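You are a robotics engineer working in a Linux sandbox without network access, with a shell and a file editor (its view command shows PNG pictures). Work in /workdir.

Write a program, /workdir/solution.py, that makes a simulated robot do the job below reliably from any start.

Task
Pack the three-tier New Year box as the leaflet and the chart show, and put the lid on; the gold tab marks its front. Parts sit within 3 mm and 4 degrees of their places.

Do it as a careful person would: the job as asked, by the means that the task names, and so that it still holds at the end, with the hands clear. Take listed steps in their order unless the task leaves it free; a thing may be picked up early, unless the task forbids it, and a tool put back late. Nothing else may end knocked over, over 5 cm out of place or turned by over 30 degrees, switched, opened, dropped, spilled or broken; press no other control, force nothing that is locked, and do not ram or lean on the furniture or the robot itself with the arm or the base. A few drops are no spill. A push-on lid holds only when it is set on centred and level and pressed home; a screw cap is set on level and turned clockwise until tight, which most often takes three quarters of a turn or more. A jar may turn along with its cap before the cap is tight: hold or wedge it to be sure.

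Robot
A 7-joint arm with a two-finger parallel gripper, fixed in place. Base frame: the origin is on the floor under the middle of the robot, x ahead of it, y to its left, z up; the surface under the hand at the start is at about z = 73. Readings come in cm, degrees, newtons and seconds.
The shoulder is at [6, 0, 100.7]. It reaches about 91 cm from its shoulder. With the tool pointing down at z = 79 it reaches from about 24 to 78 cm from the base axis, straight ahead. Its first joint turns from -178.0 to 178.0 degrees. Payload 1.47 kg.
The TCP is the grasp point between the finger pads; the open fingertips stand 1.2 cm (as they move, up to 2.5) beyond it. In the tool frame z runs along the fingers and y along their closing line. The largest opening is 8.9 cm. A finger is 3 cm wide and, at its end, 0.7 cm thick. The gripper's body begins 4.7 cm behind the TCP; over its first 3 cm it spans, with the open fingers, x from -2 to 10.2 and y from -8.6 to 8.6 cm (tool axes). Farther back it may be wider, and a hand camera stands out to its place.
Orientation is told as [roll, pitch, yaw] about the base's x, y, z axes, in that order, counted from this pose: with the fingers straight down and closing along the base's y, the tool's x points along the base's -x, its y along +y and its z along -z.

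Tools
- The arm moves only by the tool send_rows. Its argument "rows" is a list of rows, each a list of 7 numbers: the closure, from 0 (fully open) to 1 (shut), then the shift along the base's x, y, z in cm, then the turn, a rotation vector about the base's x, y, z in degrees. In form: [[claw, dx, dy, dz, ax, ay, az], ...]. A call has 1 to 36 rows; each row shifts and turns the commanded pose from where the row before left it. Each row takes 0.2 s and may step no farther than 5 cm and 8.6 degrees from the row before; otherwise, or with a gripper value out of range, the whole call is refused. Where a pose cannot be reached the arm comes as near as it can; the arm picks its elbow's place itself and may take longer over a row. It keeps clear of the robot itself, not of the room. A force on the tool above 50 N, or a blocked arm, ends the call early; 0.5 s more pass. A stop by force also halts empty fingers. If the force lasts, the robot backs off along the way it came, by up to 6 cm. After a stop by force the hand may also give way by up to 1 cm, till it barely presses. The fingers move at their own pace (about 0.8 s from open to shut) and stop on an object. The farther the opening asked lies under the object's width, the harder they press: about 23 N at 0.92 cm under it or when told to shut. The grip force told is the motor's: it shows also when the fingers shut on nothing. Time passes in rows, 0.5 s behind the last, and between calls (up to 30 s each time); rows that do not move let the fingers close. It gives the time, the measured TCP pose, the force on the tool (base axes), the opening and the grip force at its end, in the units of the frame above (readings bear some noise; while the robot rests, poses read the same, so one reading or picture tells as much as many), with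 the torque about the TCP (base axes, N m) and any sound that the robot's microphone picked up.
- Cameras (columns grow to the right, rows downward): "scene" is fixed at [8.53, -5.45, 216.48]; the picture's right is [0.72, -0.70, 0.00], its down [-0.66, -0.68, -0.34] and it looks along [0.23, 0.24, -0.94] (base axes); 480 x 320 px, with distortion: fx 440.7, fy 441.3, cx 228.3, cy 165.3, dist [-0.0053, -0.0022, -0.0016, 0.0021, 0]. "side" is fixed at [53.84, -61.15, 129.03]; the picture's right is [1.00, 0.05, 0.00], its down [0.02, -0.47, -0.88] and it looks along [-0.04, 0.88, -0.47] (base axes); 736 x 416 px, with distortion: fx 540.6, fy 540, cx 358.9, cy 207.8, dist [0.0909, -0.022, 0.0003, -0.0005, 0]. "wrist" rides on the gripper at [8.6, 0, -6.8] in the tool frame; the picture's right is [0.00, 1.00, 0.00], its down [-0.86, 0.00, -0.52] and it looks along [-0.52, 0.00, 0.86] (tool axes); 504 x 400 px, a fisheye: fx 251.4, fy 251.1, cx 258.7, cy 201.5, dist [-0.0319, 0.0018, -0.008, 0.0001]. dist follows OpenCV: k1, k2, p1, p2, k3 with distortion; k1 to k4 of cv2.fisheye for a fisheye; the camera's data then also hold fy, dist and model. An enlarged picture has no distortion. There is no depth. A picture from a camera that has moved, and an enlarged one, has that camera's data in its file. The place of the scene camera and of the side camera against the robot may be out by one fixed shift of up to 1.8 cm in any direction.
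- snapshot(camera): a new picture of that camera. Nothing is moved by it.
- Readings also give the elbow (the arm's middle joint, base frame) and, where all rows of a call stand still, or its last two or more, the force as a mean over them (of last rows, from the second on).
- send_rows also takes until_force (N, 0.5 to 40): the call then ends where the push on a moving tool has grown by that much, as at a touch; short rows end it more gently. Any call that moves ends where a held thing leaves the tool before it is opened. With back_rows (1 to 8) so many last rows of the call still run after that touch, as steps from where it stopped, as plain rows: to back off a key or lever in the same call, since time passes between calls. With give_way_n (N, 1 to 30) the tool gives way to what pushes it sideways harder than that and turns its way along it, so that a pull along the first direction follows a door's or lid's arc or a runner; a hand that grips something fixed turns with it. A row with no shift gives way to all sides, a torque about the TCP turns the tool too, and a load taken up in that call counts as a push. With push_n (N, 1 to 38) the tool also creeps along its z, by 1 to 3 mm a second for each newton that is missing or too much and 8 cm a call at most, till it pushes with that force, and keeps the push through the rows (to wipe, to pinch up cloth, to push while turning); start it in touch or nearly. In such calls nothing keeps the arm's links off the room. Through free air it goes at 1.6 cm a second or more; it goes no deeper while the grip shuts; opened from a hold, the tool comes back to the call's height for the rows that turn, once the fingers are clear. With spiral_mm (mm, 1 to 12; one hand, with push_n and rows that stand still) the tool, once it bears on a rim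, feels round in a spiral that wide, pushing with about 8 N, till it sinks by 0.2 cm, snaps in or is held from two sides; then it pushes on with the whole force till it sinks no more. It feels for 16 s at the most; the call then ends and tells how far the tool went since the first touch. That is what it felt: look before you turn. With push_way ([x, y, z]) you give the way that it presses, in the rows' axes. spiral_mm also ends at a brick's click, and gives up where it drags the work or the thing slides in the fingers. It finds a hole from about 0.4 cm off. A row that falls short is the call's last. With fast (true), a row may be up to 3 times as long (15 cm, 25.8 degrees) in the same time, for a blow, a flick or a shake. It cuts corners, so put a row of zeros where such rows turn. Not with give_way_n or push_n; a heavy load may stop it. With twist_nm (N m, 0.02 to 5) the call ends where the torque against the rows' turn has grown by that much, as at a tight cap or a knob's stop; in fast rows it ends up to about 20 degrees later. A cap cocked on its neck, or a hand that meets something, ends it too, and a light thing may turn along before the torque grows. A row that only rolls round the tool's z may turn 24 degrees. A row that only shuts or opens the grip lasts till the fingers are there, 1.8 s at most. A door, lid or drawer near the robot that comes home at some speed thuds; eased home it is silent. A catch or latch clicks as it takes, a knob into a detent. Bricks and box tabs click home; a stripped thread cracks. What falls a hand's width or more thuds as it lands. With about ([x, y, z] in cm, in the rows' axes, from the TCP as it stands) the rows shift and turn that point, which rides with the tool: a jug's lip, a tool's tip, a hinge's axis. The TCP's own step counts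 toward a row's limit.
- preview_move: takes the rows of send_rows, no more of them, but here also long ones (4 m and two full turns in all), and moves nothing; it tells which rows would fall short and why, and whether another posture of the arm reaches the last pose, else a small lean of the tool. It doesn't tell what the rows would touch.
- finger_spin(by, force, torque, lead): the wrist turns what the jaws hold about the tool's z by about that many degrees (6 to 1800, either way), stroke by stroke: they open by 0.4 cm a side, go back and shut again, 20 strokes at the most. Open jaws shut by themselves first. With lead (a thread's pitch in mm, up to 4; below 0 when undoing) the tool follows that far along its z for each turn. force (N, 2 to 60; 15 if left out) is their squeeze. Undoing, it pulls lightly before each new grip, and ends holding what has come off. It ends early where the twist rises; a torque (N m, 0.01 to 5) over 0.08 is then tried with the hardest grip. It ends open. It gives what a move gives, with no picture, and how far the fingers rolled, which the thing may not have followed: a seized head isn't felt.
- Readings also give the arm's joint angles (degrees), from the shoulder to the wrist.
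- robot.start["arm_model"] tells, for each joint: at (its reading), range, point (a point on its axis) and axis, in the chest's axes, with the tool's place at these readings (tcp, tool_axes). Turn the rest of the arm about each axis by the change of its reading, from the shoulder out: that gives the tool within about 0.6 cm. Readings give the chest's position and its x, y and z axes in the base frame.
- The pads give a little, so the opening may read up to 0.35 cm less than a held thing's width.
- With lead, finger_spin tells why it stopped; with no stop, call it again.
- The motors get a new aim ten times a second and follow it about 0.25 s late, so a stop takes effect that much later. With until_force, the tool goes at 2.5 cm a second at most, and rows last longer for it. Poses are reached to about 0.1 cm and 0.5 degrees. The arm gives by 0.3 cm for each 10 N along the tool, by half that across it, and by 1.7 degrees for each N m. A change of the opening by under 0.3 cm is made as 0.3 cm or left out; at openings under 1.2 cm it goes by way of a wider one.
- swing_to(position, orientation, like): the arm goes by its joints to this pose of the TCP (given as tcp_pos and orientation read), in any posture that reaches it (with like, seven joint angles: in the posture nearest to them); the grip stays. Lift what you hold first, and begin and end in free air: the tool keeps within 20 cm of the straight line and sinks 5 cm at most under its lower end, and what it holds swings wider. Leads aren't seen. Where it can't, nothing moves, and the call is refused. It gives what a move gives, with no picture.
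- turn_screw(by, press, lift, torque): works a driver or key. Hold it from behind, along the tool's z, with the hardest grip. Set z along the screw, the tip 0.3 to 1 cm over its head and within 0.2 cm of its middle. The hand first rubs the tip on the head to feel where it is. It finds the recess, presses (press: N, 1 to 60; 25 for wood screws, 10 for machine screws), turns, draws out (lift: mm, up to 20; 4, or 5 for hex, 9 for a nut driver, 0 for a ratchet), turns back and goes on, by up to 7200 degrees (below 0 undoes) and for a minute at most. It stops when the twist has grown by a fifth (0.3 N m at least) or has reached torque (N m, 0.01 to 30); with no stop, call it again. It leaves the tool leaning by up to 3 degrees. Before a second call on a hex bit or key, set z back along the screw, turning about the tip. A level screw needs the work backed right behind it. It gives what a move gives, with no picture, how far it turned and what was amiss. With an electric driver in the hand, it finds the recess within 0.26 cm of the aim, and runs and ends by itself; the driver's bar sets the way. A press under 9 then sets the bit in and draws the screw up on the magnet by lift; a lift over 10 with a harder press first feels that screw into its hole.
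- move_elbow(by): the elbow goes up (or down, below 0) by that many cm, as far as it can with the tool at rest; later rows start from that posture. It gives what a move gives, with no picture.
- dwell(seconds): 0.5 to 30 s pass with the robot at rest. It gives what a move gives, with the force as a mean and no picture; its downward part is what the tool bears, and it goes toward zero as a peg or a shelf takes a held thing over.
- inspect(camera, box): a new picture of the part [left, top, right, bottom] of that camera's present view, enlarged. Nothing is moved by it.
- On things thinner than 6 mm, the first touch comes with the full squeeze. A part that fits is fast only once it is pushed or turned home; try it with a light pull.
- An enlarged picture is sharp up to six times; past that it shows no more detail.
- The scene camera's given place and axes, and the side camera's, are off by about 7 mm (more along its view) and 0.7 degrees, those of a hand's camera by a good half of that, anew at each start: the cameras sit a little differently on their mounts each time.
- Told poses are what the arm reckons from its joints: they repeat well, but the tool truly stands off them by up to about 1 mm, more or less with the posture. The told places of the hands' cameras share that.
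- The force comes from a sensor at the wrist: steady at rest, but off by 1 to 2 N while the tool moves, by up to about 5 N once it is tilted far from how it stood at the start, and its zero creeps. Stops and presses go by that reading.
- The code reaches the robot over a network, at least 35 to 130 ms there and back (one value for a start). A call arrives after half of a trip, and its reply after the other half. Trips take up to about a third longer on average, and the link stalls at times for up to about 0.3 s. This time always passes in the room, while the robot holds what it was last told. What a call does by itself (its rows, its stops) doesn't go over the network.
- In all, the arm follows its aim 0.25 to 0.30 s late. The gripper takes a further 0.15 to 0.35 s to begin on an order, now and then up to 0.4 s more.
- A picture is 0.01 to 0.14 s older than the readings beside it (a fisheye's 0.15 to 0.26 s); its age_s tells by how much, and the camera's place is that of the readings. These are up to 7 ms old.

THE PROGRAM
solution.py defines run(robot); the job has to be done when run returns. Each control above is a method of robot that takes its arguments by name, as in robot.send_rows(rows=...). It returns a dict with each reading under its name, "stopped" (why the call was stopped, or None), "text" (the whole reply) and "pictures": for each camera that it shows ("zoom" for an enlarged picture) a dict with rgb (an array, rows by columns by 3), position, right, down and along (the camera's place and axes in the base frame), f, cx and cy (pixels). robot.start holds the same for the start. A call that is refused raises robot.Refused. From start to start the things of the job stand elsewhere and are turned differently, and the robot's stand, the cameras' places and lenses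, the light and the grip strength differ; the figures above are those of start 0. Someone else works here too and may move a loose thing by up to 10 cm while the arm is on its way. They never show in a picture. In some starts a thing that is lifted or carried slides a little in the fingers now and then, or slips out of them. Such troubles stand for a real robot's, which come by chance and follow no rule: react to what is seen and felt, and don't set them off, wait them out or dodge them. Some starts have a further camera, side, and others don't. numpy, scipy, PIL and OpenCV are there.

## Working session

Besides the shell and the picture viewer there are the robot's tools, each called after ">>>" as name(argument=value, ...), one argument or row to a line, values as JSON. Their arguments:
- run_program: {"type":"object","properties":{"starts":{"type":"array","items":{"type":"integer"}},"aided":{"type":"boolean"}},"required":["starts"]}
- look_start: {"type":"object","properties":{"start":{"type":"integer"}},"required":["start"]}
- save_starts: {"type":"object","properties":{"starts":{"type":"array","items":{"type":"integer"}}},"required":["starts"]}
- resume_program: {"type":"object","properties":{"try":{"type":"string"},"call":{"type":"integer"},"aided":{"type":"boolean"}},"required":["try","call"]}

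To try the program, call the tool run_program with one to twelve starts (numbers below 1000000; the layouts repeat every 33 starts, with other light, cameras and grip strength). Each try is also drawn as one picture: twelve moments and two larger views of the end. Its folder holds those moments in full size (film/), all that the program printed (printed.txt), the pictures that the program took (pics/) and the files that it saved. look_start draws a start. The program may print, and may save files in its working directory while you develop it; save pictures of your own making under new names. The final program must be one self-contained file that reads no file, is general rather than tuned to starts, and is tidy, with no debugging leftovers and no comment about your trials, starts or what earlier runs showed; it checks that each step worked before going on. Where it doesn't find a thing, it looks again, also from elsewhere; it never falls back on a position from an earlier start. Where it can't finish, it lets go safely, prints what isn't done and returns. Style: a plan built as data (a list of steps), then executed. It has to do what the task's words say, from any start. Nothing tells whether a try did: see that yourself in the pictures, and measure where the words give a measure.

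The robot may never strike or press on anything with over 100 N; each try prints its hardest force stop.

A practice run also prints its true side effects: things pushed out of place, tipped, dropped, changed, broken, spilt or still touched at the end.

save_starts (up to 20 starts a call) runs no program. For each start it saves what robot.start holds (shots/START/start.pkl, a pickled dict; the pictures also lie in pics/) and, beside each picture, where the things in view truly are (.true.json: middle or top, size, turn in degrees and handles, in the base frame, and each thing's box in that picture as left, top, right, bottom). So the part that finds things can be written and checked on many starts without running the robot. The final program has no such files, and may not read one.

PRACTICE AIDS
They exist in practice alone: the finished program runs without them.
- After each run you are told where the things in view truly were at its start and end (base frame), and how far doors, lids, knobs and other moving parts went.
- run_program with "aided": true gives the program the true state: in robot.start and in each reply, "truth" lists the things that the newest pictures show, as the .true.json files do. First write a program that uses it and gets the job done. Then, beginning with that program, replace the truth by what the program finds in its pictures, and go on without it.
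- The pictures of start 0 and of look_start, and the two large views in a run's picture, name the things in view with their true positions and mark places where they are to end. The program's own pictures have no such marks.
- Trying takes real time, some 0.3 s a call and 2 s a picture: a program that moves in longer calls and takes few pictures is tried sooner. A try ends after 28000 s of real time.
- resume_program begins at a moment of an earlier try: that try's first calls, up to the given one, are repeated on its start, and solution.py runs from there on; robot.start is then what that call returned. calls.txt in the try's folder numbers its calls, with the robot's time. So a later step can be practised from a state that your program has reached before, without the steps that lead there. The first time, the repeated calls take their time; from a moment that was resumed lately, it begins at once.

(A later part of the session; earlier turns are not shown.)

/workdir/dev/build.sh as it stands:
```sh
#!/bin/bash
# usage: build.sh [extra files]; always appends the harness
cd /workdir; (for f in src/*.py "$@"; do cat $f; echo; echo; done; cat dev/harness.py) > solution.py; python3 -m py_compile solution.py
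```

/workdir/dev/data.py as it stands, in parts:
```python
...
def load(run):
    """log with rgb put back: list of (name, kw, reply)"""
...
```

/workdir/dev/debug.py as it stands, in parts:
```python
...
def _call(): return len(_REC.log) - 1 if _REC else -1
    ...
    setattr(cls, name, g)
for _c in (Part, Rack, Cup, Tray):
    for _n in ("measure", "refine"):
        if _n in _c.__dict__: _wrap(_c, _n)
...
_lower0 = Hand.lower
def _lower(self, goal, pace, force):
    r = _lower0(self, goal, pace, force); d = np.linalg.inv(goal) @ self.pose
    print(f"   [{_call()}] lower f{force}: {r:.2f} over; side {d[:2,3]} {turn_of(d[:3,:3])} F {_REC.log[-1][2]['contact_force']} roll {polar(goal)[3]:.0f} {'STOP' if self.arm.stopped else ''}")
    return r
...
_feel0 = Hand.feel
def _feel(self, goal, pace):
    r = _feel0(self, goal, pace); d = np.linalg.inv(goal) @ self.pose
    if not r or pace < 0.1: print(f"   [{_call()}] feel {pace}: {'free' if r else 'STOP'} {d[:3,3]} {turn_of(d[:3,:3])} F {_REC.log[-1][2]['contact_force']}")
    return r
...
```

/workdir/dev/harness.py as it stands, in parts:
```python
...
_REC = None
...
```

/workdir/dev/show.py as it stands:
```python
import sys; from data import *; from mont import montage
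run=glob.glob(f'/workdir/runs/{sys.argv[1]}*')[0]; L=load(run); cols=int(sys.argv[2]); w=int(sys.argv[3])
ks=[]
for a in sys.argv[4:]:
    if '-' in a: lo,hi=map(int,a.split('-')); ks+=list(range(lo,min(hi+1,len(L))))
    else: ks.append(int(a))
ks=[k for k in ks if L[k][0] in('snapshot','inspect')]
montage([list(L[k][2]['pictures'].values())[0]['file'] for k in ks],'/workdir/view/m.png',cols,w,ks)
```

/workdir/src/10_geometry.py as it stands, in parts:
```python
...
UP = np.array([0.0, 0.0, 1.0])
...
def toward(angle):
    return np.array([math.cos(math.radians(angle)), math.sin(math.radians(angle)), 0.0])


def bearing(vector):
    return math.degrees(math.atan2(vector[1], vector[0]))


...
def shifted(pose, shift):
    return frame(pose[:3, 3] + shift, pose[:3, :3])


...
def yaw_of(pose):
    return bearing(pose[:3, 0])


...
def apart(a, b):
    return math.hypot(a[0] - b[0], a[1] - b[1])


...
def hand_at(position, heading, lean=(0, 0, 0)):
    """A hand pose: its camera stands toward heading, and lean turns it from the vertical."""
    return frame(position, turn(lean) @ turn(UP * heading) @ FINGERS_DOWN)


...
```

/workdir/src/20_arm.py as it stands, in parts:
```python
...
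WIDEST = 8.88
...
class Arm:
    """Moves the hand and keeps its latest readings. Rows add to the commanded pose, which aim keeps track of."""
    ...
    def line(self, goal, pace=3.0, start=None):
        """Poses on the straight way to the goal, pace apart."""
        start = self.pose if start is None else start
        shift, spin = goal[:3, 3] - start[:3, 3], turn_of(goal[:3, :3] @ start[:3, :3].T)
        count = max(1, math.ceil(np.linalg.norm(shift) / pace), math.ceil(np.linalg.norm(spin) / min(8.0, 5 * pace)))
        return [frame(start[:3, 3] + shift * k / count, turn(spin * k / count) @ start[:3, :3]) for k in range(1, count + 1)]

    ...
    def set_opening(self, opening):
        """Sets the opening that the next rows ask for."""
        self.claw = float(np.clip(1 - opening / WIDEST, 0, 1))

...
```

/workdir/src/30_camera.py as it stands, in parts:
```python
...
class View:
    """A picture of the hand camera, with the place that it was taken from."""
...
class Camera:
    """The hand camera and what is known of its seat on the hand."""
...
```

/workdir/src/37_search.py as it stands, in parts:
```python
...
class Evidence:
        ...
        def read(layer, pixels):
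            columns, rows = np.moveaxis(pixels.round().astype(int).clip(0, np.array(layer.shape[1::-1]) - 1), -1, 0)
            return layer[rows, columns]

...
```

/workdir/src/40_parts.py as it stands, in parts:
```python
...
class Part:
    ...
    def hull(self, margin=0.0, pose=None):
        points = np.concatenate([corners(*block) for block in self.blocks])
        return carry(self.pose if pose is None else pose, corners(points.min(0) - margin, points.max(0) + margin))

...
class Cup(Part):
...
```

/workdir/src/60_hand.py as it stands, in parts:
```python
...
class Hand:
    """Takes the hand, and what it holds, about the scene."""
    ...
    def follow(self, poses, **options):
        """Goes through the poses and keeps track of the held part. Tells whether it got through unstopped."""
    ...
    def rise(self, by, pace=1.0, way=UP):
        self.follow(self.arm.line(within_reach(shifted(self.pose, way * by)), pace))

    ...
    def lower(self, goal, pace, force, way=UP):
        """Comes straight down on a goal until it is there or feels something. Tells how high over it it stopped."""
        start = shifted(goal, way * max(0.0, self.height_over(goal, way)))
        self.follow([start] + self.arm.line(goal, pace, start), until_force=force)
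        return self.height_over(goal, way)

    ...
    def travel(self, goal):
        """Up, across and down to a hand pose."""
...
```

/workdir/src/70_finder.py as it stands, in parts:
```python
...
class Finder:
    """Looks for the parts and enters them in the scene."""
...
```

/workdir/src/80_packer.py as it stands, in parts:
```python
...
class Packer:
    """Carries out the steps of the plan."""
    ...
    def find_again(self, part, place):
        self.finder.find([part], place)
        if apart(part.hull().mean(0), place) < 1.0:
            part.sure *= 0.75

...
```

View /workdir/view/m.png

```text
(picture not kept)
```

```bash
cd /workdir/dev; cat >> debug.py <<'E'
_like0 = likeliest
def likeliest(shape, views, poses, random):
    pose, score = _like0(shape, views, poses, random)
    print(f"   [{_call()}] likeliest {len(poses)}: at {pose[:3,3]} up {pose[2,:3]} score {score:.2f}")
    return pose, score
_loc0 = Finder.locate
def _loc(self, part, place, reach):
    r = _loc0(self, part, place, reach)
    if r:
        key = "divider" if isinstance(part, Divider) else "lacquer tier" if isinstance(part, Tier) else part.name.split()[0]
        c = part.hull().mean(0); T = [e[2].get("truth") for e in _REC.log[-3:] if e[2].get("truth")]
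        t = min([x for x in (T[-1] if T else []) if key in x["name"]], key=lambda x: np.linalg.norm(x["centre"] - c), default=None)
        print(f"   [{_call()}] LOCATED {part.name} middle {c} up {part.pose[2,:3]} truth", t and (t["centre"], t["tilt"]))
        _REC.log[-1][2].setdefault("dbg", []).append(("locate", type(part).__name__, part.name, part.pose, part.pose, 1.0))
    return r
Finder.locate = _loc
_ns0 = Packer.next_stand
def _ns(self, part, ways):
    grip, stance, place = r = _ns0(self, part, ways); a, b = stance @ grip.hand, place @ grip.hand
    print(f"   [{_call()}] NEXT {part.name} of {len(ways)} ways: width {grip.width} open {grip.opening} pick {a[:3,3]} up {a[2,:3]} -> place {b[:3,3]} up {b[2,:3]} part up {place[2,:3]}")
    return r
Packer.next_stand = _ns
E
./build.sh dev/debug.py; grep -n "" ../runs/019_start52/calls.txt | sed -n '278,286p' | cut -c1-150
```

```text
278:278 545.5 s inspect
279:279 549.6 s send_rows
280:280 551.1 s send_rows
281:281 552.8 s send_rows
282:282 554.1 s send_rows
283:283 556.2 s send_rows
284:284 559.5 s send_rows
285:285 559.6 s snapshot
286:286 565.3 s send_rows
```

```bash
cd /workdir/dev; cat > inject.py <<'E'
# ---- fault injection (practice only)
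import random as _random
_rng, _seen, _armed = None, {}, [None]
def _kind(part): return "Divider" if isinstance(part, Divider) else type(part).__name__
_insert0, _travel0, _afollow0 = Packer.insert, Hand.travel, Arm.follow
def _insert(self, part, place):
    global _rng
    if _rng is None: _rng = _random.Random(_SEED + int(1000 * abs(self.hand.robot.start["tcp_pos"][0] + 7 * self.hand.robot.start["tcp_pos"][1])) + int(self.hand.robot.start["pictures"]["wrist"]["rgb"].sum()))
    if not _seen.get(part.name) and _rng.random() < _RATE.get(_kind(part), 0): _armed[0] = (part, self.hand.grip.width)
    _seen[part.name] = 1
    return _insert0(self, part, place)
class _Opener:
    def __init__(s, robot, width): s.robot, s.width = robot, width
    def send_rows(s, rows, **k):
        cut = 0 if _rng.random() < _FIRST else _rng.randrange(1, max(2, min(len(rows), 30) - 2))
        claw = max(0.0, 1 - (s.width + 1.0) / WIDEST)
        rows = rows[:cut] + ([[claw] + r[1:] for r in rows[cut:cut + 3]] if cut else [])
        r = dict(s.robot.send_rows(rows=rows + [[claw] + [0.0] * 6] * 3)); r["stopped"] = "injected"
        print(f"   [{_call()}] INJECT at row {cut} hand {r['tcp_pos']}")
        return r
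def _afollow(self, poses, rest=1, **options):
    if not _armed[0]: return _afollow0(self, poses, rest, **options)
    (part, width), _armed[0], robot = _armed[0], None, self.robot
    self.robot = _Opener(robot, width)
    try: return _afollow0(self, poses, rest, **options)
    finally: self.robot = robot
Packer.insert, Arm.follow = _insert, _afollow
PLAN = [step for step in PLAN if not step[2] or not any(word in step[2][0] for word in _SKIP)]
if _GO_ON:
    _pack0 = Packer.pack
    def _pack(self, name, *a):
        try: _pack0(self, name, *a)
        except Trouble as e:
            print("GAVE UP", name, e)
            raise
    PLAN = [(t, _pack if a is Packer.pack else a, d) for t, a, d in PLAN]
E
cat > cfg.py <<'E'
_RATE, _FIRST, _SEED, _GO_ON = {"Divider": 1.0}, 0.3, 0, False
_SKIP = list(Cup.foods) + ["tray", "lid"]
E
./build.sh dev/debug.py dev/cfg.py dev/inject.py
```

```text
(no output)
```

>>> run_program(
  starts=[54,35,37,43],
  aided=true,
)

```text
start 54: the program crashed; ended at 200 s after 112 calls; force stops 0; side effects: none; picture: runs/021_start54/film.png
truly, at the start (base frame, cm): footed bottom tier middle [56.7, 12.6, 76.5], turned -89.0 degrees; lacquer tier middle [43.0, 31.4, 75.9], turned -93.0 degrees; lacquer tier middle [62.0, 31.4, 75.9], turned -89.0 degrees; lacquer lid middle [60.3, 52.7, 74.6], turned -93.0 degrees; long divider middle [48.3, 51.4, 75.6], turned -95.0 degrees; long divider middle [45.3, 51.6, 75.6], turned -95.0 degrees; long divider middle [42.3, 51.9, 75.6], turned -95.0 degrees; long divider middle [39.3, 52.1, 75.6], turned -95.0 degrees; long divider middle [36.3, 52.3, 75.6], turned -95.0 degrees; short divider middle [33.3, 52.8, 75.6], turned -95.0 degrees; taro cup middle [61.1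, -17.3, 75.8], turned 159.0 degrees; carrot cup middle [72.5, -9.7, 74.8], turned -174.0 degrees; lotus root cup middle [37.2, 11.2, 74.8], turned 72.0 degrees; kelp roll cup middle [57.2, -43.5, 74.8], turned -19.0 degrees; black bean cup middle [35.5, -0.9, 74.8], turned 95.0 degrees; chestnut cup middle [33.9, -21.6, 74.8], turned -130.0 degrees
truly, at the end (base frame, cm): footed bottom tier middle [56.7, 12.6, 76.5], turned -89.0 degrees; lacquer tier middle [43.0, 31.4, 75.9], turned -93.0 degrees; lacquer tier middle [62.0, 31.4, 75.9], turned -89.0 degrees; lacquer lid middle [60.3, 52.7, 74.6], turned -93.0 degrees; long divider middle [48.3, 51.4, 75.6], turned -95.0 degrees; long divider middle [45.3, 51.6, 75.6], turned -95.0 degrees; long divider middle [42.3, 51.9, 75.6], turned -95.0 degrees; long divider middle [39.3, 52.1, 75.6], turned -95.0 degrees; long divider middle [36.3, 52.3, 75.6], turned -95.0 degrees; short divider middle [33.3, 52.8, 75.6], turned -95.0 degrees; taro cup middle [61.1, -17.3, 75.8], turned 159.0 degrees; carrot cup middle [72.5, -9.7, 74.8], turned -174.0 degrees; lotus root cup middle [37.2, 11.2, 74.8], turned 72.0 degrees; kelp roll cup middle [57.2, -43.5, 74.8], turned -19.0 degrees; black bean cup middle [35.5, -0.9, 74.8], turned 95.0 degrees; chestnut cup middle [33.9, -21.6, 74.8], turned -130.0 degrees





















































































































































































































































































































































































































































































































































































































































































































































































































































































































































































































































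
























































































































































































































































































































































































































































































Traceback (most recent call last):
  File "solution.py", line 2003, in run
    try: _run(rec)
         ~~~~^^^^^
  File "solution.py", line 1855, in run
    action(packer, *details)
    ~~~~~~^^^^^^^^^^^^^^^^^^
  File "solution.py", line 1608, in pack
    self.keep_trying(part, self.put_in, places)
    ~~~~~~~~~~~~~~~~^^^^^^^^^^^^^^^^^^^^^^^^^^^
  File "solution.py", line 1621, in keep_trying
    return action(part, *details)
  File "solution.py", line 1725, in put_in
    self.hand.take(part, grip)
    ~~~~~~~~~~~~~~^^^^^^^^^^^^
  File "solution.py", line 1366, in take
    if self.lower(shifted(goal, way * 0.4 * grip.gropes), 0.35, 4.0, way) > 0.5:
       ~~~~~~~~~~^^^^^^^^^^^^^^^^^^^^^^^^^^^^^^^^^^^^^^^^^^^^^^^^^^^^^^^^
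TypeError: _lower() takes 4 positional arguments but 5 were given

start 35: the program crashed; ended at 136 s after 78 calls; force stops 0; side effects: none; picture: runs/021_start35/film.png
truly, at the start (base frame, cm): footed bottom tier middle [44.4, 39.6, 76.5], turned -45.0 degrees; lacquer tier middle [22.1, 44.8, 75.9], turned -45.0 degrees; lacquer tier middle [38.0, 59.9, 75.9], turned -44.0 degrees; lacquer lid middle [22.4, 73.7, 74.6], turned -39.0 degrees; long divider middle [14.2, 62.9, 75.6], turned -48.0 degrees; long divider middle [11.9, 60.9, 75.6], turned -48.0 degrees; long divider middle [9.7, 58.9, 75.6], turned -48.0 degrees; long divider middle [7.4, 56.9, 75.6], turned -48.0 degrees; long divider middle [5.2, 54.9, 75.6], turned -48.0 degrees; short divider middle [2.8, 53.1, 75.6], turned -48.0 degrees; taro cup middle [84.3, 24.0, 74.8], turned -25.0 degrees; carrot cup middle [62.8, 45.4, 74.8], turned 20.0 degrees; lotus root cup middle [69.6, 26.3, 75.8], turned 138.0 degrees; kelp roll cup middle [62.0, 21.3, 75.8], turned -179.0 degrees; black bean cup middle [37.9, 23.8, 74.8], turned -123.0 degrees; chestnut cup middle [45.7, 12.2, 74.8], turned -163.0 degrees
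truly, at the end (base frame, cm): footed bottom tier middle [44.4, 39.6, 76.5], turned -45.0 degrees; lacquer tier middle [22.1, 44.8, 75.9], turned -45.0 degrees; lacquer tier middle [38.0, 59.9, 75.9], turned -44.0 degrees; lacquer lid middle [22.4, 73.7, 74.6], turned -39.0 degrees; long divider middle [14.2, 62.9, 75.6], turned -48.0 degrees; long divider middle [11.9, 60.9, 75.6], turned -48.0 degrees; long divider middle [9.7, 58.9, 75.6], turned -48.0 degrees; long divider middle [7.4, 56.9, 75.6], turned -48.0 degrees; long divider middle [5.2, 54.9, 75.6], turned -48.0 degrees; short divider middle [2.8, 53.1, 75.6], turned -48.0 degrees; taro cup middle [84.3, 24.0, 74.8], turned -25.0 degrees; carrot cup middle [62.8, 45.4, 74.8], turned 20.0 degrees; lotus root cup middle [69.6, 26.3, 75.8], turned 138.0 degrees; kelp roll cup middle [62.0, 21.3, 75.8], turned -179.0 degrees; black bean cup middle [37.9, 23.8, 74.8], turned -123.0 degrees; chestnut cup middle [45.7, 12.2, 74.8], turned -163.0 degrees


























































































































































































































































































































































































































































































































































































































































































































































































































































































































































































































































































































































































































































































































































































































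



















































































































Traceback (most recent call last):
  File "solution.py", line 2003, in run
    try: _run(rec)
         ~~~~^^^^^
  File "solution.py", line 1855, in run
    action(packer, *details)
    ~~~~~~^^^^^^^^^^^^^^^^^^
  File "solution.py", line 1608, in pack
    self.keep_trying(part, self.put_in, places)
    ~~~~~~~~~~~~~~~~^^^^^^^^^^^^^^^^^^^^^^^^^^^
  File "solution.py", line 1621, in keep_trying
    return action(part, *details)
  File "solution.py", line 1725, in put_in
    self.hand.take(part, grip)
    ~~~~~~~~~~~~~~^^^^^^^^^^^^
  File "solution.py", line 1366, in take
    if self.lower(shifted(goal, way * 0.4 * grip.gropes), 0.35, 4.0, way) > 0.5:
       ~~~~~~~~~~^^^^^^^^^^^^^^^^^^^^^^^^^^^^^^^^^^^^^^^^^^^^^^^^^^^^^^^^
TypeError: _lower() takes 4 positional arguments but 5 were given

start 37: the program crashed; ended at 140 s after 78 calls; force stops 0; side effects: none; picture: runs/021_start37/film.png
truly, at the start (base frame, cm): footed bottom tier middle [55.0, 5.7, 76.5], turned -88.0 degrees; lacquer tier middle [40.9, 25.7, 75.9], turned -5.0 degrees; lacquer tier middle [62.7, 25.5, 75.9], turned -11.0 degrees; lacquer lid middle [62.9, 48.9, 74.6], turned -84.0 degrees; long divider middle [49.9, 43.4, 75.6], turned -88.0 degrees; long divider middle [46.9, 43.3, 75.6], turned -88.0 degrees; long divider middle [43.9, 43.2, 75.6], turned -88.0 degrees; long divider middle [40.9, 43.1, 75.6], turned -88.0 degrees; long divider middle [37.9, 43.0, 75.6], turned -88.0 degrees; short divider middle [34.9, 43.1, 75.6], turned -88.0 degrees; taro cup middle [63.1, -33.9, 75.8], turned -42.0 degrees; carrot cup middle [38.9, 0.0, 74.8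], turned -22.0 degrees; lotus root cup middle [51.2, -16.0, 75.8], turned 82.0 degrees; kelp roll cup middle [35.3, -34.4, 74.8], turned -100.0 degrees; black bean cup middle [51.1, -7.7, 75.8], turned -6.0 degrees; chestnut cup middle [69.7, 4.6, 74.8], turned 109.0 degrees
truly, at the end (base frame, cm): footed bottom tier middle [55.0, 5.7, 76.5], turned -88.0 degrees; lacquer tier middle [40.9, 25.7, 75.9], turned -5.0 degrees; lacquer tier middle [62.7, 25.5, 75.9], turned -11.0 degrees; lacquer lid middle [62.9, 48.9, 74.6], turned -84.0 degrees; long divider middle [49.9, 43.4, 75.6], turned -88.0 degrees; long divider middle [46.9, 43.3, 75.6], turned -88.0 degrees; long divider middle [43.9, 43.2, 75.6], turned -88.0 degrees; long divider middle [40.9, 43.1, 75.6], turned -88.0 degrees; long divider middle [37.9, 43.0, 75.6], turned -88.0 degrees; short divider middle [34.9, 43.1, 75.6], turned -88.0 degrees; taro cup middle [63.1, -33.9, 75.8], turned -42.0 degrees; carrot cup middle [38.9, 0.0, 74.8], turned -22.0 degrees; lotus root cup middle [51.2, -16.0, 75.8], turned 82.0 degrees; kelp roll cup middle [35.3, -34.4, 74.8], turned -100.0 degrees; black bean cup middle [51.1, -7.7, 75.8], turned -6.0 degrees; chestnut cup middle [69.7, 4.6, 74.8], turned 109.0 degrees





































































































































































































































































































































































































































































































































































































































































































































































































































































































































































































































































































































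








































































































































































































































































































































































































Traceback (most recent call last):
  File "solution.py", line 2003, in run
    try: _run(rec)
         ~~~~^^^^^
  File "solution.py", line 1855, in run
    action(packer, *details)
    ~~~~~~^^^^^^^^^^^^^^^^^^
  File "solution.py", line 1608, in pack
    self.keep_trying(part, self.put_in, places)
    ~~~~~~~~~~~~~~~~^^^^^^^^^^^^^^^^^^^^^^^^^^^
  File "solution.py", line 1621, in keep_trying
    return action(part, *details)
  File "solution.py", line 1725, in put_in
    self.hand.take(part, grip)
    ~~~~~~~~~~~~~~^^^^^^^^^^^^
  File "solution.py", line 1366, in take
    if self.lower(shifted(goal, way * 0.4 * grip.gropes), 0.35, 4.0, way) > 0.5:
       ~~~~~~~~~~^^^^^^^^^^^^^^^^^^^^^^^^^^^^^^^^^^^^^^^^^^^^^^^^^^^^^^^^
TypeError: _lower() takes 4 positional arguments but 5 were given

start 43: the program crashed; ended at 137 s after 78 calls; force stops 0; side effects: none; picture: runs/021_start43/film.png
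truly, at the start (base frame, cm): footed bottom tier middle [42.0, 37.8, 76.5], turned -44.0 degrees; lacquer tier middle [21.0, 47.5, 75.9], turned -46.0 degrees; lacquer tier middle [36.8, 59.8, 75.9], turned -53.0 degrees; lacquer lid middle [23.2, 74.8, 74.6], turned -51.0 degrees; long divider middle [12.7, 64.0, 75.6], turned -42.0 degrees; long divider middle [10.7, 61.8, 75.6], turned -42.0 degrees; long divider middle [8.7, 59.6, 75.6], turned -42.0 degrees; long divider middle [6.6, 57.3, 75.6], turned -42.0 degrees; long divider middle [4.6, 55.1, 75.6], turned -42.0 degrees; short divider middle [2.4, 53.0, 75.6], turned -42.0 degrees; taro cup middle [60.4, 43.5, 74.8], turned 123.0 degrees; carrot cup middle [36.8, 21.1, 74.8], turned -89.0 degrees; lotus root cup middle [49.7, 51.8, 74.8], turned -167.0 degrees; kelp roll cup middle [83.9, 5.5, 74.8], turned -16.0 degrees; black bean cup middle [69.3, -2.7, 75.3], turned 2.0 degrees; chestnut cup middle [51.4, 4.4, 74.8], turned -178.0 degrees
truly, at the end (base frame, cm): footed bottom tier middle [42.0, 37.8, 76.5], turned -44.0 degrees; lacquer tier middle [21.0, 47.5, 75.9], turned -46.0 degrees; lacquer tier middle [36.8, 59.8, 75.9], turned -53.0 degrees; lacquer lid middle [23.2, 74.8, 74.6], turned -51.0 degrees; long divider middle [12.7, 64.0, 75.6], turned -42.0 degrees; long divider middle [10.7, 61.8, 75.6], turned -42.0 degrees; long divider middle [8.7, 59.6, 75.6], turned -42.0 degrees; long divider middle [6.6, 57.3, 75.6], turned -42.0 degrees; long divider middle [4.6, 55.1, 75.6], turned -42.0 degrees; short divider middle [2.4, 53.0, 75.6], turned -42.0 degrees; taro cup middle [60.4, 43.5, 74.8], turned 123.0 degrees; carrot cup middle [36.8, 21.1, 74.8], turned -89.0 degrees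; lotus root cup middle [49.7, 51.8, 74.8], turned -167.0 degrees; kelp roll cup middle [83.9, 5.5, 74.8], turned -16.0 degrees; black bean cup middle [69.3, -2.7, 75.3], turned 2.0 degrees; chestnut cup middle [51.4, 4.4, 74.8], turned -178.0 degrees














































































































































































































































































































































































































































































































































































































































































































































































































































































































































































































































































































































































































































































































































































































































































































































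Traceback (most recent call last):
  File "solution.py", line 2003, in run
    try: _run(rec)
         ~~~~^^^^^
  File "solution.py", line 1855, in run
    action(packer, *details)
    ~~~~~~^^^^^^^^^^^^^^^^^^
  File "solution.py", line 1608, in pack
    self.keep_trying(part, self.put_in, places)
    ~~~~~~~~~~~~~~~~^^^^^^^^^^^^^^^^^^^^^^^^^^^
  File "solution.py", line 1621, in keep_trying
    return action(part, *details)
  File "solution.py", line 1725, in put_in
    self.hand.take(part, grip)
    ~~~~~~~~~~~~~~^^^^^^^^^^^^
  File "solution.py", line 1366, in take
    if self.lower(shifted(goal, way * 0.4 * grip.gropes), 0.35, 4.0, way) > 0.5:
       ~~~~~~~~~~^^^^^^^^^^^^^^^^^^^^^^^^^^^^^^^^^^^^^^^^^^^^^^^^^^^^^^^^
TypeError: _lower() takes 4 positional arguments but 5 were given
```

```bash
cd /workdir/dev; python3 - <<'E'
s=open('debug.py').read()
s=s.replace("def _lower(self, goal, pace, force):\n    r = _lower0(self, goal, pace, force)","def _lower(self, goal, pace, force, *a):\n    r = _lower0(self, goal, pace, force, *a)")
s=s.replace("def _feel(self, goal, pace):\n    r = _feel0(self, goal, pace)","def _feel(self, goal, pace, *a):\n    r = _feel0(self, goal, pace, *a)")
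s=s.replace("for _c in (Part, Rack, Cup, Tray):\n    for _n in (\"measure\", \"refine\"):","for _c in (Part, Rack, Cup, Tray):\n    for _n in (\"measure\", \"refine\", \"retrace\"):")
open('debug.py','w').write(s)
open('state.py','w').write('''# ---- saving and resuming (practice only); goes last
import pickle as _pk, os as _os
_STEP = [0]
def _save(packer, lost=None):
    sc, cam = packer.scene, packer.hand.camera
    f = f"views_{packer.finder.surveys}.pkl"
    if not _os.path.exists(f): _pk.dump([{**v.__dict__, "rgb": v.rgb.astype(np.uint8), "camera": None} for v in packer.finder.views], open(f, "wb"))
    parts = [(type(p).__name__, {k: v for k, v in p.__dict__.items() if k != "rough_grips"}) for p in sc.parts.values()]
    _pk.dump(dict(step=_STEP[0], parts=parts, packed=[p.name for p in sc.packed], papers=sc.papers, spread=sc.spread, error=cam.error, views=f, surveys=packer.finder.surveys, lost=lost,
                  first={**cam.first.__dict__, "rgb": cam.first.rgb[:, :, :1].astype(np.uint8) * 0, "clear": None, "camera": None}, seat=cam.seat), open(f"state_{_call()}.pkl", "wb"))
    print(f"   [{_call()}] STATE step {_STEP[0]}")
def _stepper(title, action):
    def go(packer, *a):
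        _STEP[0] = title
        if packer.scene.packed: _save(packer)
        return action(packer, *a)
    return go
PLAN = [(t, _stepper(t, a), d) for t, a, d in PLAN]
_again0 = Packer.find_again
def _again(self, part, place):
    _save(self, (part.name, place)); return _again0(self, part, place)
Packer.find_again = _again
if globals().get("_RESUME"):
    _S = _pk.load(open(f"/workdir/runs/{_RESUME[0]}/state_{_RESUME[1]}.pkl", "rb"))
    def _view(d, cam):
        v = View.__new__(View); v.__dict__.update(d, rgb=d["rgb"].astype(np.float32), camera=cam); return v
    def _cam(self, robot, arm):
        self.robot, self.arm, self.seat, self.error = robot, arm, _S["seat"], _S["error"]; self.first = _view(_S["first"], self)
    Camera.__init__ = _cam
    def _load(packer):
        sc = packer.scene
        for kind, d in _S["parts"]:
            p = globals()[kind](d["name"]); p.__dict__.update(d); sc.parts[p.name] = p
        sc.packed, sc.papers, sc.spread = [sc.parts[n] for n in _S["packed"]], _S["papers"], _S["spread"]
        packer.finder.surveys = _S["surveys"]
        packer.finder.views = [_view(d, packer.hand.camera) for d in _pk.load(open(f"/workdir/runs/{_RESUME[0]}/{_S['views']}", "rb"))]
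        packer.hand.arm.set_opening(packer.hand.arm.gap); _STEP[0] = _S["step"]
        if _S["lost"]: packer.find_again(sc.parts[_S["lost"][0]], _S["lost"][1])
    _k = [t for t, _, _ in PLAN].index(_S["step"])
    PLAN = [("load", _load, ())] + PLAN[_k:_k + _RESUME[2]]
    if "_seen" in globals() and _S["lost"]: _seen[_S["lost"][0]] = 1
''')
E
./build.sh dev/debug.py dev/cfg.py dev/inject.py dev/state.py; grep -n "likeliest\|LOCATED\|green\|done" ../runs/021_start54/printed.txt | cut -c1-170 | tail -22
```

```text
20:       [('chestnut', 0.04), ('green bean', 0.81)]
37:   [98] likeliest 51000: at [ 85.92 -19.87  75.94] up [-0.43  0.07 -0.9 ] score 0.17
38:   [104] likeliest 51000: at [ 62.91 -38.48  75.53] up [-1.    0.09  0.03] score 0.71
39:   [110] likeliest 25501: at [ 62.9  -38.49  75.51] up [-0.79 -0.61  0.03] score 0.71
40:   [110] LOCATED green bean middle [ 62.95 -37.64  75.43] up [ 1.  0. -0.] truth None
41:done: find the parts
```

>>> run_program(
  starts=[37],
  aided=true,
)

```text
start 37: the program ran to its end; ended at 273 s after 146 calls; force stops 0; side effects: none; picture: runs/022_start37/film.png
truly, at the start (base frame, cm): footed bottom tier middle [55.0, 5.7, 76.5], turned -88.0 degrees; lacquer tier middle [40.9, 25.7, 75.9], turned -5.0 degrees; lacquer tier middle [62.7, 25.5, 75.9], turned -11.0 degrees; lacquer lid middle [62.9, 48.9, 74.6], turned -84.0 degrees; long divider middle [49.9, 43.4, 75.6], turned -88.0 degrees; long divider middle [46.9, 43.3, 75.6], turned -88.0 degrees; long divider middle [43.9, 43.2, 75.6], turned -88.0 degrees; long divider middle [40.9, 43.1, 75.6], turned -88.0 degrees; long divider middle [37.9, 43.0, 75.6], turned -88.0 degrees; short divider middle [34.9, 43.1, 75.6], turned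 -88.0 degrees; taro cup middle [63.1, -33.9, 75.8], turned -42.0 degrees; carrot cup middle [38.9, 0.0, 74.8], turned -22.0 degrees; lotus root cup middle [51.2, -16.0, 75.8], turned 82.0 degrees; kelp roll cup middle [35.3, -34.4, 74.8], turned -100.0 degrees; black bean cup middle [51.1, -7.7, 75.8], turned -6.0 degrees; chestnut cup middle [69.7, 4.6, 74.8], turned 109.0 degrees
truly, at the end (base frame, cm): footed bottom tier middle [55.0, 5.7, 76.5], turned -88.0 degrees; lacquer tier middle [40.9, 25.7, 75.9], turned -5.0 degrees; lacquer tier middle [65.2, 27.2, 75.9], turned -12.0 degrees; lacquer lid middle [62.9, 48.9, 74.6], turned -84.0 degrees; long divider middle [55.4, 5.7, 76.9], turned -88.0 degrees; long divider middle [46.9, 43.3, 75.6], turned -88.0 degrees; long divider middle [43.9, 43.2, 75.6], turned -88.0 degrees; long divider middle [53.8, 23.3, 73.2], turned -100.0 degrees; long divider middle [37.9, 43.0, 75.6], turned -88.0 degrees; short divider middle [34.9, 43.1, 75.6], turned -88.0 degrees; taro cup middle [63.1, -33.9, 75.8], turned -42.0 degrees; carrot cup middle [38.9, 0.0, 74.8], turned -22.0 degrees; lotus root cup middle [51.2, -16.0, 75.8], turned 82.0 degrees; kelp roll cup middle [35.3, -34.4, 74.8], turned -100.0 degrees; black bean cup middle [51.1, -7.7, 75.8], turned -6.0 degrees; chestnut cup middle [69.7, 4.6, 74.8], turned 109.0 degrees
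```

```bash
cd /workdir; sed -n '/done: find the parts/,$p' runs/022_start37/printed.txt | grep -v '^$' | cut -c1-200; cd dev; python3 show.py 022 4 400 96-146
```

```text
done: find the parts
   [76] STATE step bottom tier: divider from left to right
   [78] refine Divider first lower divider: at [49.95 43.36 77.52] yaw 91.7 tilt 0.0 d [-0.01 -0.08  0.12] sup 0.99
   [79] lower f4.0: 0.14 over; side [0.04 0.05] [0.1  0.3  0.21] F [0.1, 0.0, 0.1] roll -48 
   [82] INJECT at row 5 hand [52.62, 24.44, 85.99]
first lower divider: the first lower divider slipped out of the fingers
   [84] STATE step bottom tier: divider from left to right
   [92] likeliest 204001: at [51.93 30.65 77.12] up [0.01 0.04 1.  ] score 0.61
   [98] likeliest 25501: at [52.07 30.55 76.73] up [-0.02  0.01  1.  ] score 0.50
   [98] LOCATED first lower divider middle [52.13 30.6  74.8 ] up [-0.  0.  1.] truth ([52.1, 30.7, 74.8], 0)
   [100] retrace Divider first lower divider: at [52.16 30.63 76.65] yaw 91.0 tilt 0.0 d [ 0.04 -0.04  0.04] sup 1.00
   [101] lower f4.0: -0.00 over; side [ 0.06 -0.02] [ 0.1  -0.3  -0.13] F [-0.1, -0.3, -0.2] roll -59 
   [105] see_held first lower divider: at [55.37  5.71 84.99] yaw 91.45 d [-0.   -0.02  0.18] [ 0.   -0.02 -0.12] sup 1.00
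   [105] see_box bottom tier: at [55.38  5.69 80.  ] yaw -88.42 d [0.01 0.02 0.  ] [ 0.    0.   -0.12] sup 0.99
   [108] feel 0.04: STOP [-0.49 -0.05  0.07] [-0.2   0.12  0.23] F [0.1, -1.1, -0.2]
   [110] lower f3.0: 0.74 over; side [-0.02  0.06] [-0.1   0.02 -0.47] F [-0.1, -0.1, 0.5] roll -87 STOP
   [111] lower f6.0: 0.80 over; side [-0.  0.] [ 0. -0. -0.] F [-0.1, -0.1, 0.3] roll -87 STOP
   [115] see_box bottom tier: at [55.41  5.73 80.  ] yaw -88.26 d [-0.04  0.03  0.  ] [0.   0.   0.16] sup 1.00
   [116] refine Divider first lower divider: at [55.45  5.66 78.52] yaw 91.6 tilt 0.0 d [-0.07 -0.05 -0.18] sup 1.00
first lower divider: off [-0.07 -0.05 -0.18] turn [ 0.   0.  -0.1] support 1.00
done: bottom tier: divider from left to right
   [116] STATE step bottom tier: divider from front to back
   [118] refine CrossDivider first crossing divider: at [41.01 42.99 77.49] yaw 91.1 tilt 0.0 d [-0.09 -0.14  0.09] sup 1.00
   [119] lower f4.0: -0.09 over; side [-0.04  0.  ] [ 0.2  -0.2   0.09] F [0.1, -0.3, 0.0] roll -42 
   [122] INJECT at row 6 hand [47.95, 20.67, 85.67]
first crossing divider: the first crossing divider slipped out of the fingers
   [124] STATE step bottom tier: divider from front to back
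   [132] likeliest 204001: at [52.04 23.66 73.39] up [0.   1.   0.04] score 0.87
   [138] likeliest 25501: at [55.63 22.98 73.31] up [0.01 1.   0.02] score 0.87
   [138] LOCATED first crossing divider middle [53.8  23.3  73.29] up [ 0.  1. -0.] truth ([53.8, 23.3, 73.2], 90)
first crossing divider: there is no room to grip the first crossing divider and set it down
first crossing divider: there is no room to grip the first crossing divider and set it down
first crossing divider: there is no room to grip the first crossing divider and set it down
first crossing divider: there is no room to grip the first crossing divider and set it down
Stopped: there is no room to grip the first crossing divider and set it down. Not done: bottom tier: divider from front to back; make room round the box; middle tier on; middle tier: divider from left
real time 222 s, cpu 44 s, 147 calls
```

View /workdir/view/m.png

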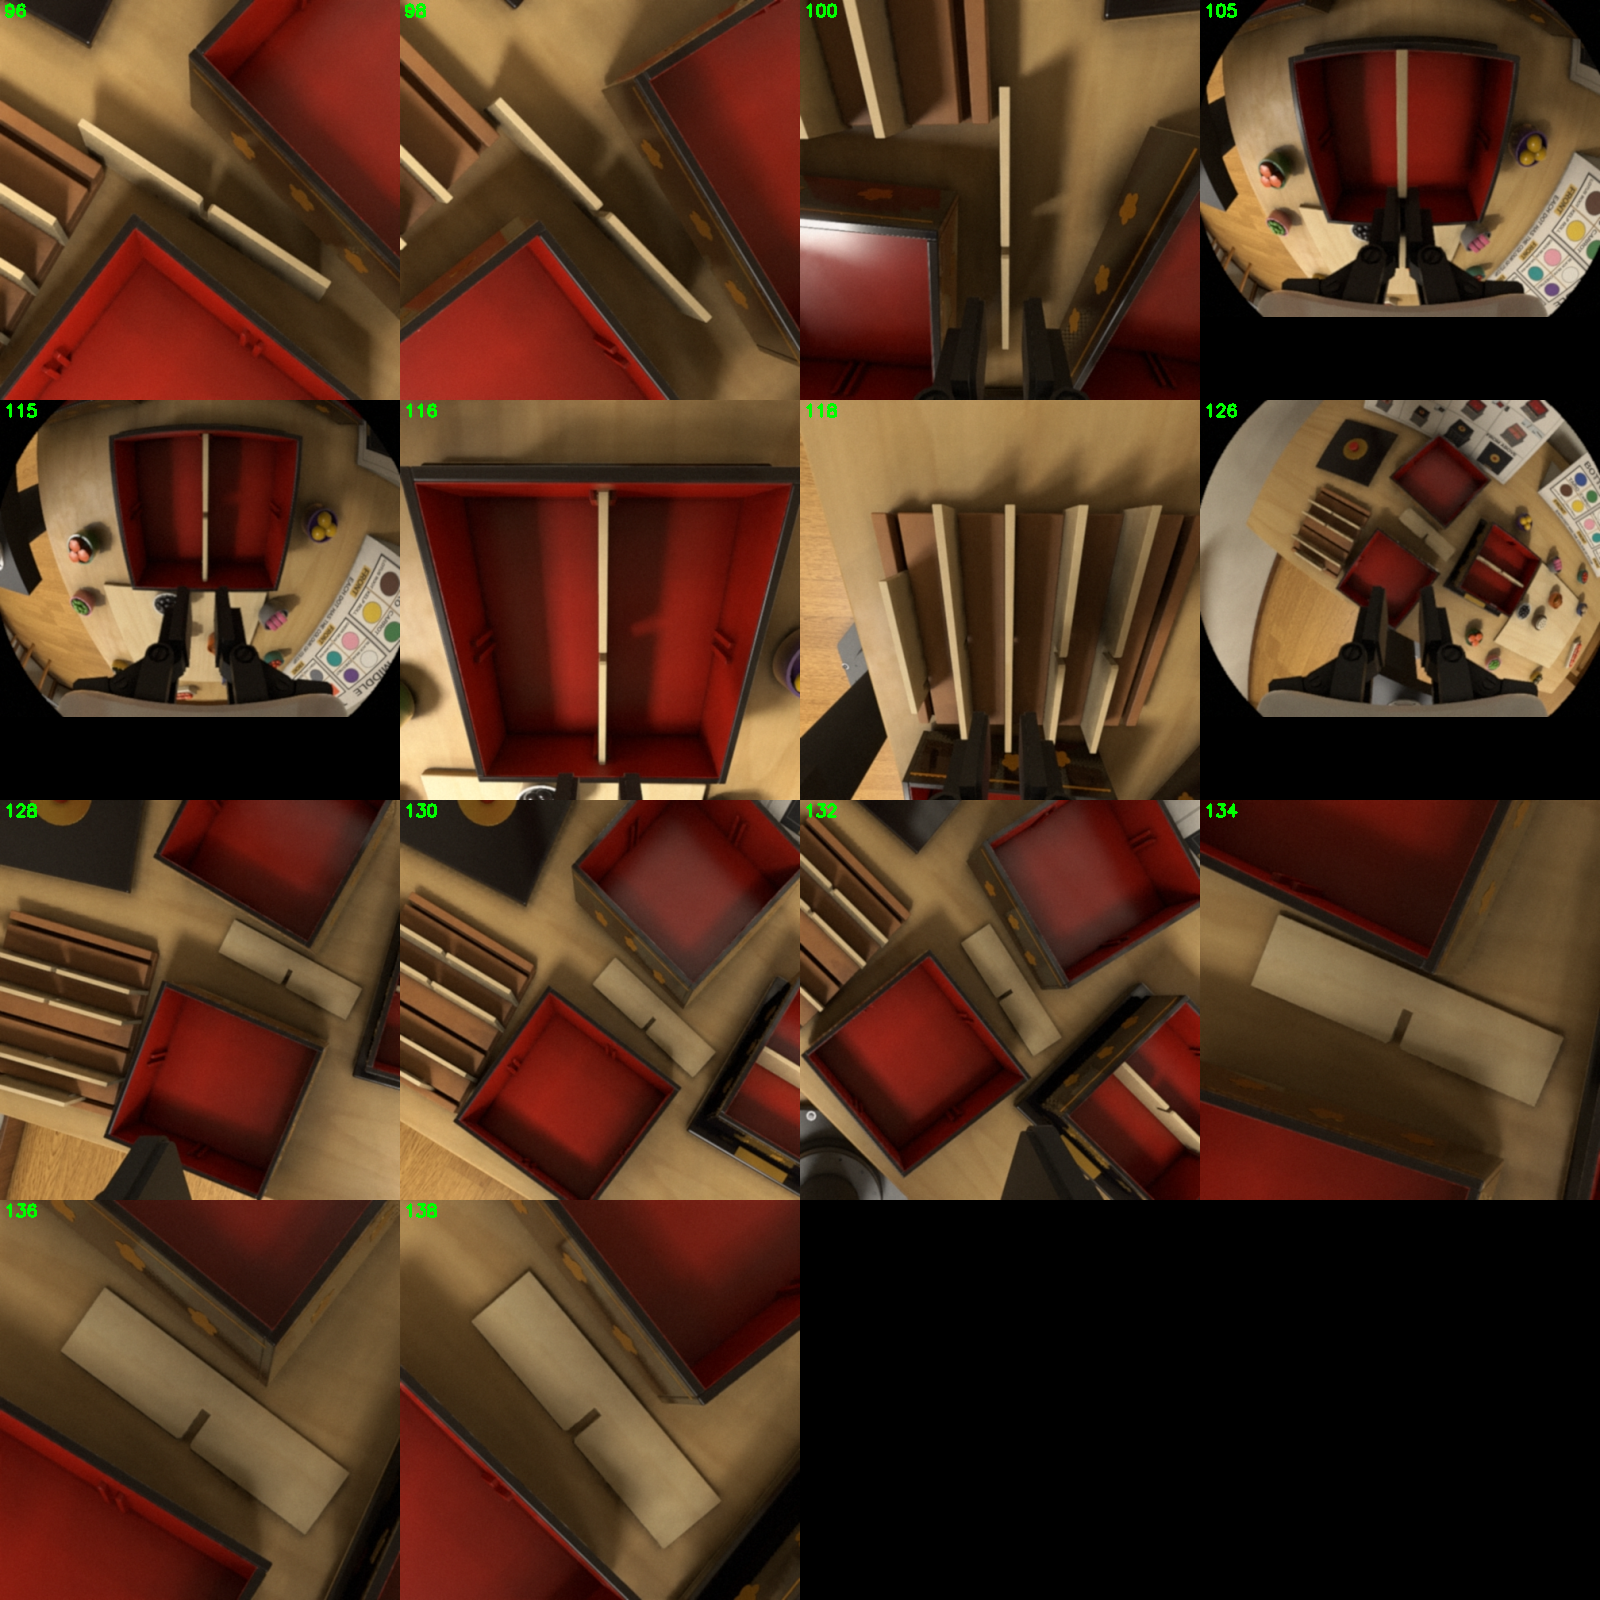

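```bash
cd /workdir/dev; ls ../runs/022_start37/pics | head -4; cat > exp1.py <<'E'
def _exp(packer):
    hand, sc = packer.hand, packer.scene; part = sc.parts["first crossing divider"]; rb = hand.robot
    def truth():
        r = rb.snapshot(camera="wrist"); return [(x["centre"], x["yaw"], x["tilt"]) for x in r["truth"] if "divider" in x["name"] and apart(x["centre"], mid) < 14 and x["centre"][2] < 74]
    mid = part.hull().mean(0); yaw = yaw_of(part.pose)
    hand.arm.set_opening(0.0)
    along = toward(yaw) * np.sign(toward(yaw)[1]); side = np.cross(along, UP)
    goal = hand_at(mid + UP * (0.2 + 2.5), bearing(side))
    hand.travel(shifted(goal, UP * 5)); print(truth())
    hand.lower(shifted(goal, -UP * 0.6), 0.15, 2.0)
    for shift, push in ((along * 3, 3), (-side * 1.0, 3), (along * -2 + side, 2), (along * 2, 6)):
        hand.follow(hand.arm.line(shifted(hand.pose, shift), 0.3), push_n=push)
        r = _REC.log[-1][2]; print(shift, push, r["tcp_pos"], r["contact_force"], truth())
    hand.rise(8)
    if "side" in _SIDE:
        for gap in (4.6, 1.5):
            hand.arm.set_opening(gap); hand.travel(hand_at((45, -15, 92), 90)); 
            cam = _SIDE["side"]; p = (hand.pose[:3, 3] + UP * 4 - cam["position"]) @ np.c_[cam["right"], cam["down"], cam["along"]]
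            u, v = p[0] / p[2] * cam["f"] + cam["cx"], p[1] / p[2] * cam["f"] + cam["cy"]
            rb.inspect(camera="side", box=[int(u - 80), int(v - 80), int(u + 80), int(v + 80)])
_SIDE = _pk.load(open("/workdir/runs/022_start37/log.pkl", "rb"))[0][2]["pictures"]
PLAN = [PLAN[0], ("exp", _exp, ())]
E
echo '_RESUME = ("022_start37", 124, 1)' > res.py; ./build.sh dev/debug.py dev/res.py dev/state.py dev/exp1.py
```

```text
000_scene.json
000_scene.png
000_side.json
000_side.png
```

>>> resume_program(
  try="022_start37",
  call=124,
  aided=true,
)

```text
start 37: the program ran to its end; ended at 297 s after 32 calls; force stops 0; side effects: none; picture: runs/023_start37/film.png
truly, at the start (base frame, cm): footed bottom tier middle [55.0, 5.7, 76.5], turned -88.0 degrees; lacquer tier middle [40.9, 25.7, 75.9], turned -5.0 degrees; lacquer tier middle [62.7, 25.5, 75.9], turned -11.0 degrees; lacquer lid middle [62.9, 48.9, 74.6], turned -84.0 degrees; long divider middle [49.9, 43.4, 75.6], turned -88.0 degrees; long divider middle [46.9, 43.3, 75.6], turned -88.0 degrees; long divider middle [43.9, 43.2, 75.6], turned -88.0 degrees; long divider middle [40.9, 43.1, 75.6], turned -88.0 degrees; long divider middle [37.9, 43.0, 75.6], turned -88.0 degrees; short divider middle [34.9, 43.1, 75.6], turned -88.0 degrees; taro cup middle [63.1, -33.9, 75.8], turned -42.0 degrees; carrot cup middle [38.9, 0.0, 74.8], turned -22.0 degrees; lotus root cup middle [51.2, -16.0, 75.8], turned 82.0 degrees; kelp roll cup middle [35.3, -34.4, 74.8], turned -100.0 degrees; black bean cup middle [51.1, -7.7, 75.8], turned -6.0 degrees; chestnut cup middle [69.7, 4.6, 74.8], turned 109.0 degrees
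truly, at the end (base frame, cm): footed bottom tier middle [55.0, 5.7, 76.5], turned -88.0 degrees; lacquer tier middle [40.9, 25.7, 75.9], turned -5.0 degrees; lacquer tier middle [65.2, 27.2, 75.9], turned -12.0 degrees; lacquer lid middle [62.9, 48.9, 74.6], turned -84.0 degrees; long divider middle [55.4, 5.7, 76.9], turned -88.0 degrees; long divider middle [46.9, 43.3, 75.6], turned -88.0 degrees; long divider middle [43.9, 43.2, 75.6], turned -88.0 degrees; long divider middle [54.5, 25.9, 73.2], turned -100.0 degrees; long divider middle [37.9, 43.0, 75.6], turned -88.0 degrees; short divider middle [34.9, 43.1, 75.6], turned -88.0 degrees; taro cup middle [63.1, -33.9, 75.8], turned -42.0 degrees; carrot cup middle [38.9, 0.0, 74.8], turned -22.0 degrees; lotus root cup middle [51.2, -16.0, 75.8], turned 82.0 degrees; kelp roll cup middle [35.3, -34.4, 74.8], turned -100.0 degrees; black bean cup middle [51.1, -7.7, 75.8], turned -6.0 degrees; chestnut cup middle [69.7, 4.6, 74.8], turned 109.0 degrees
```

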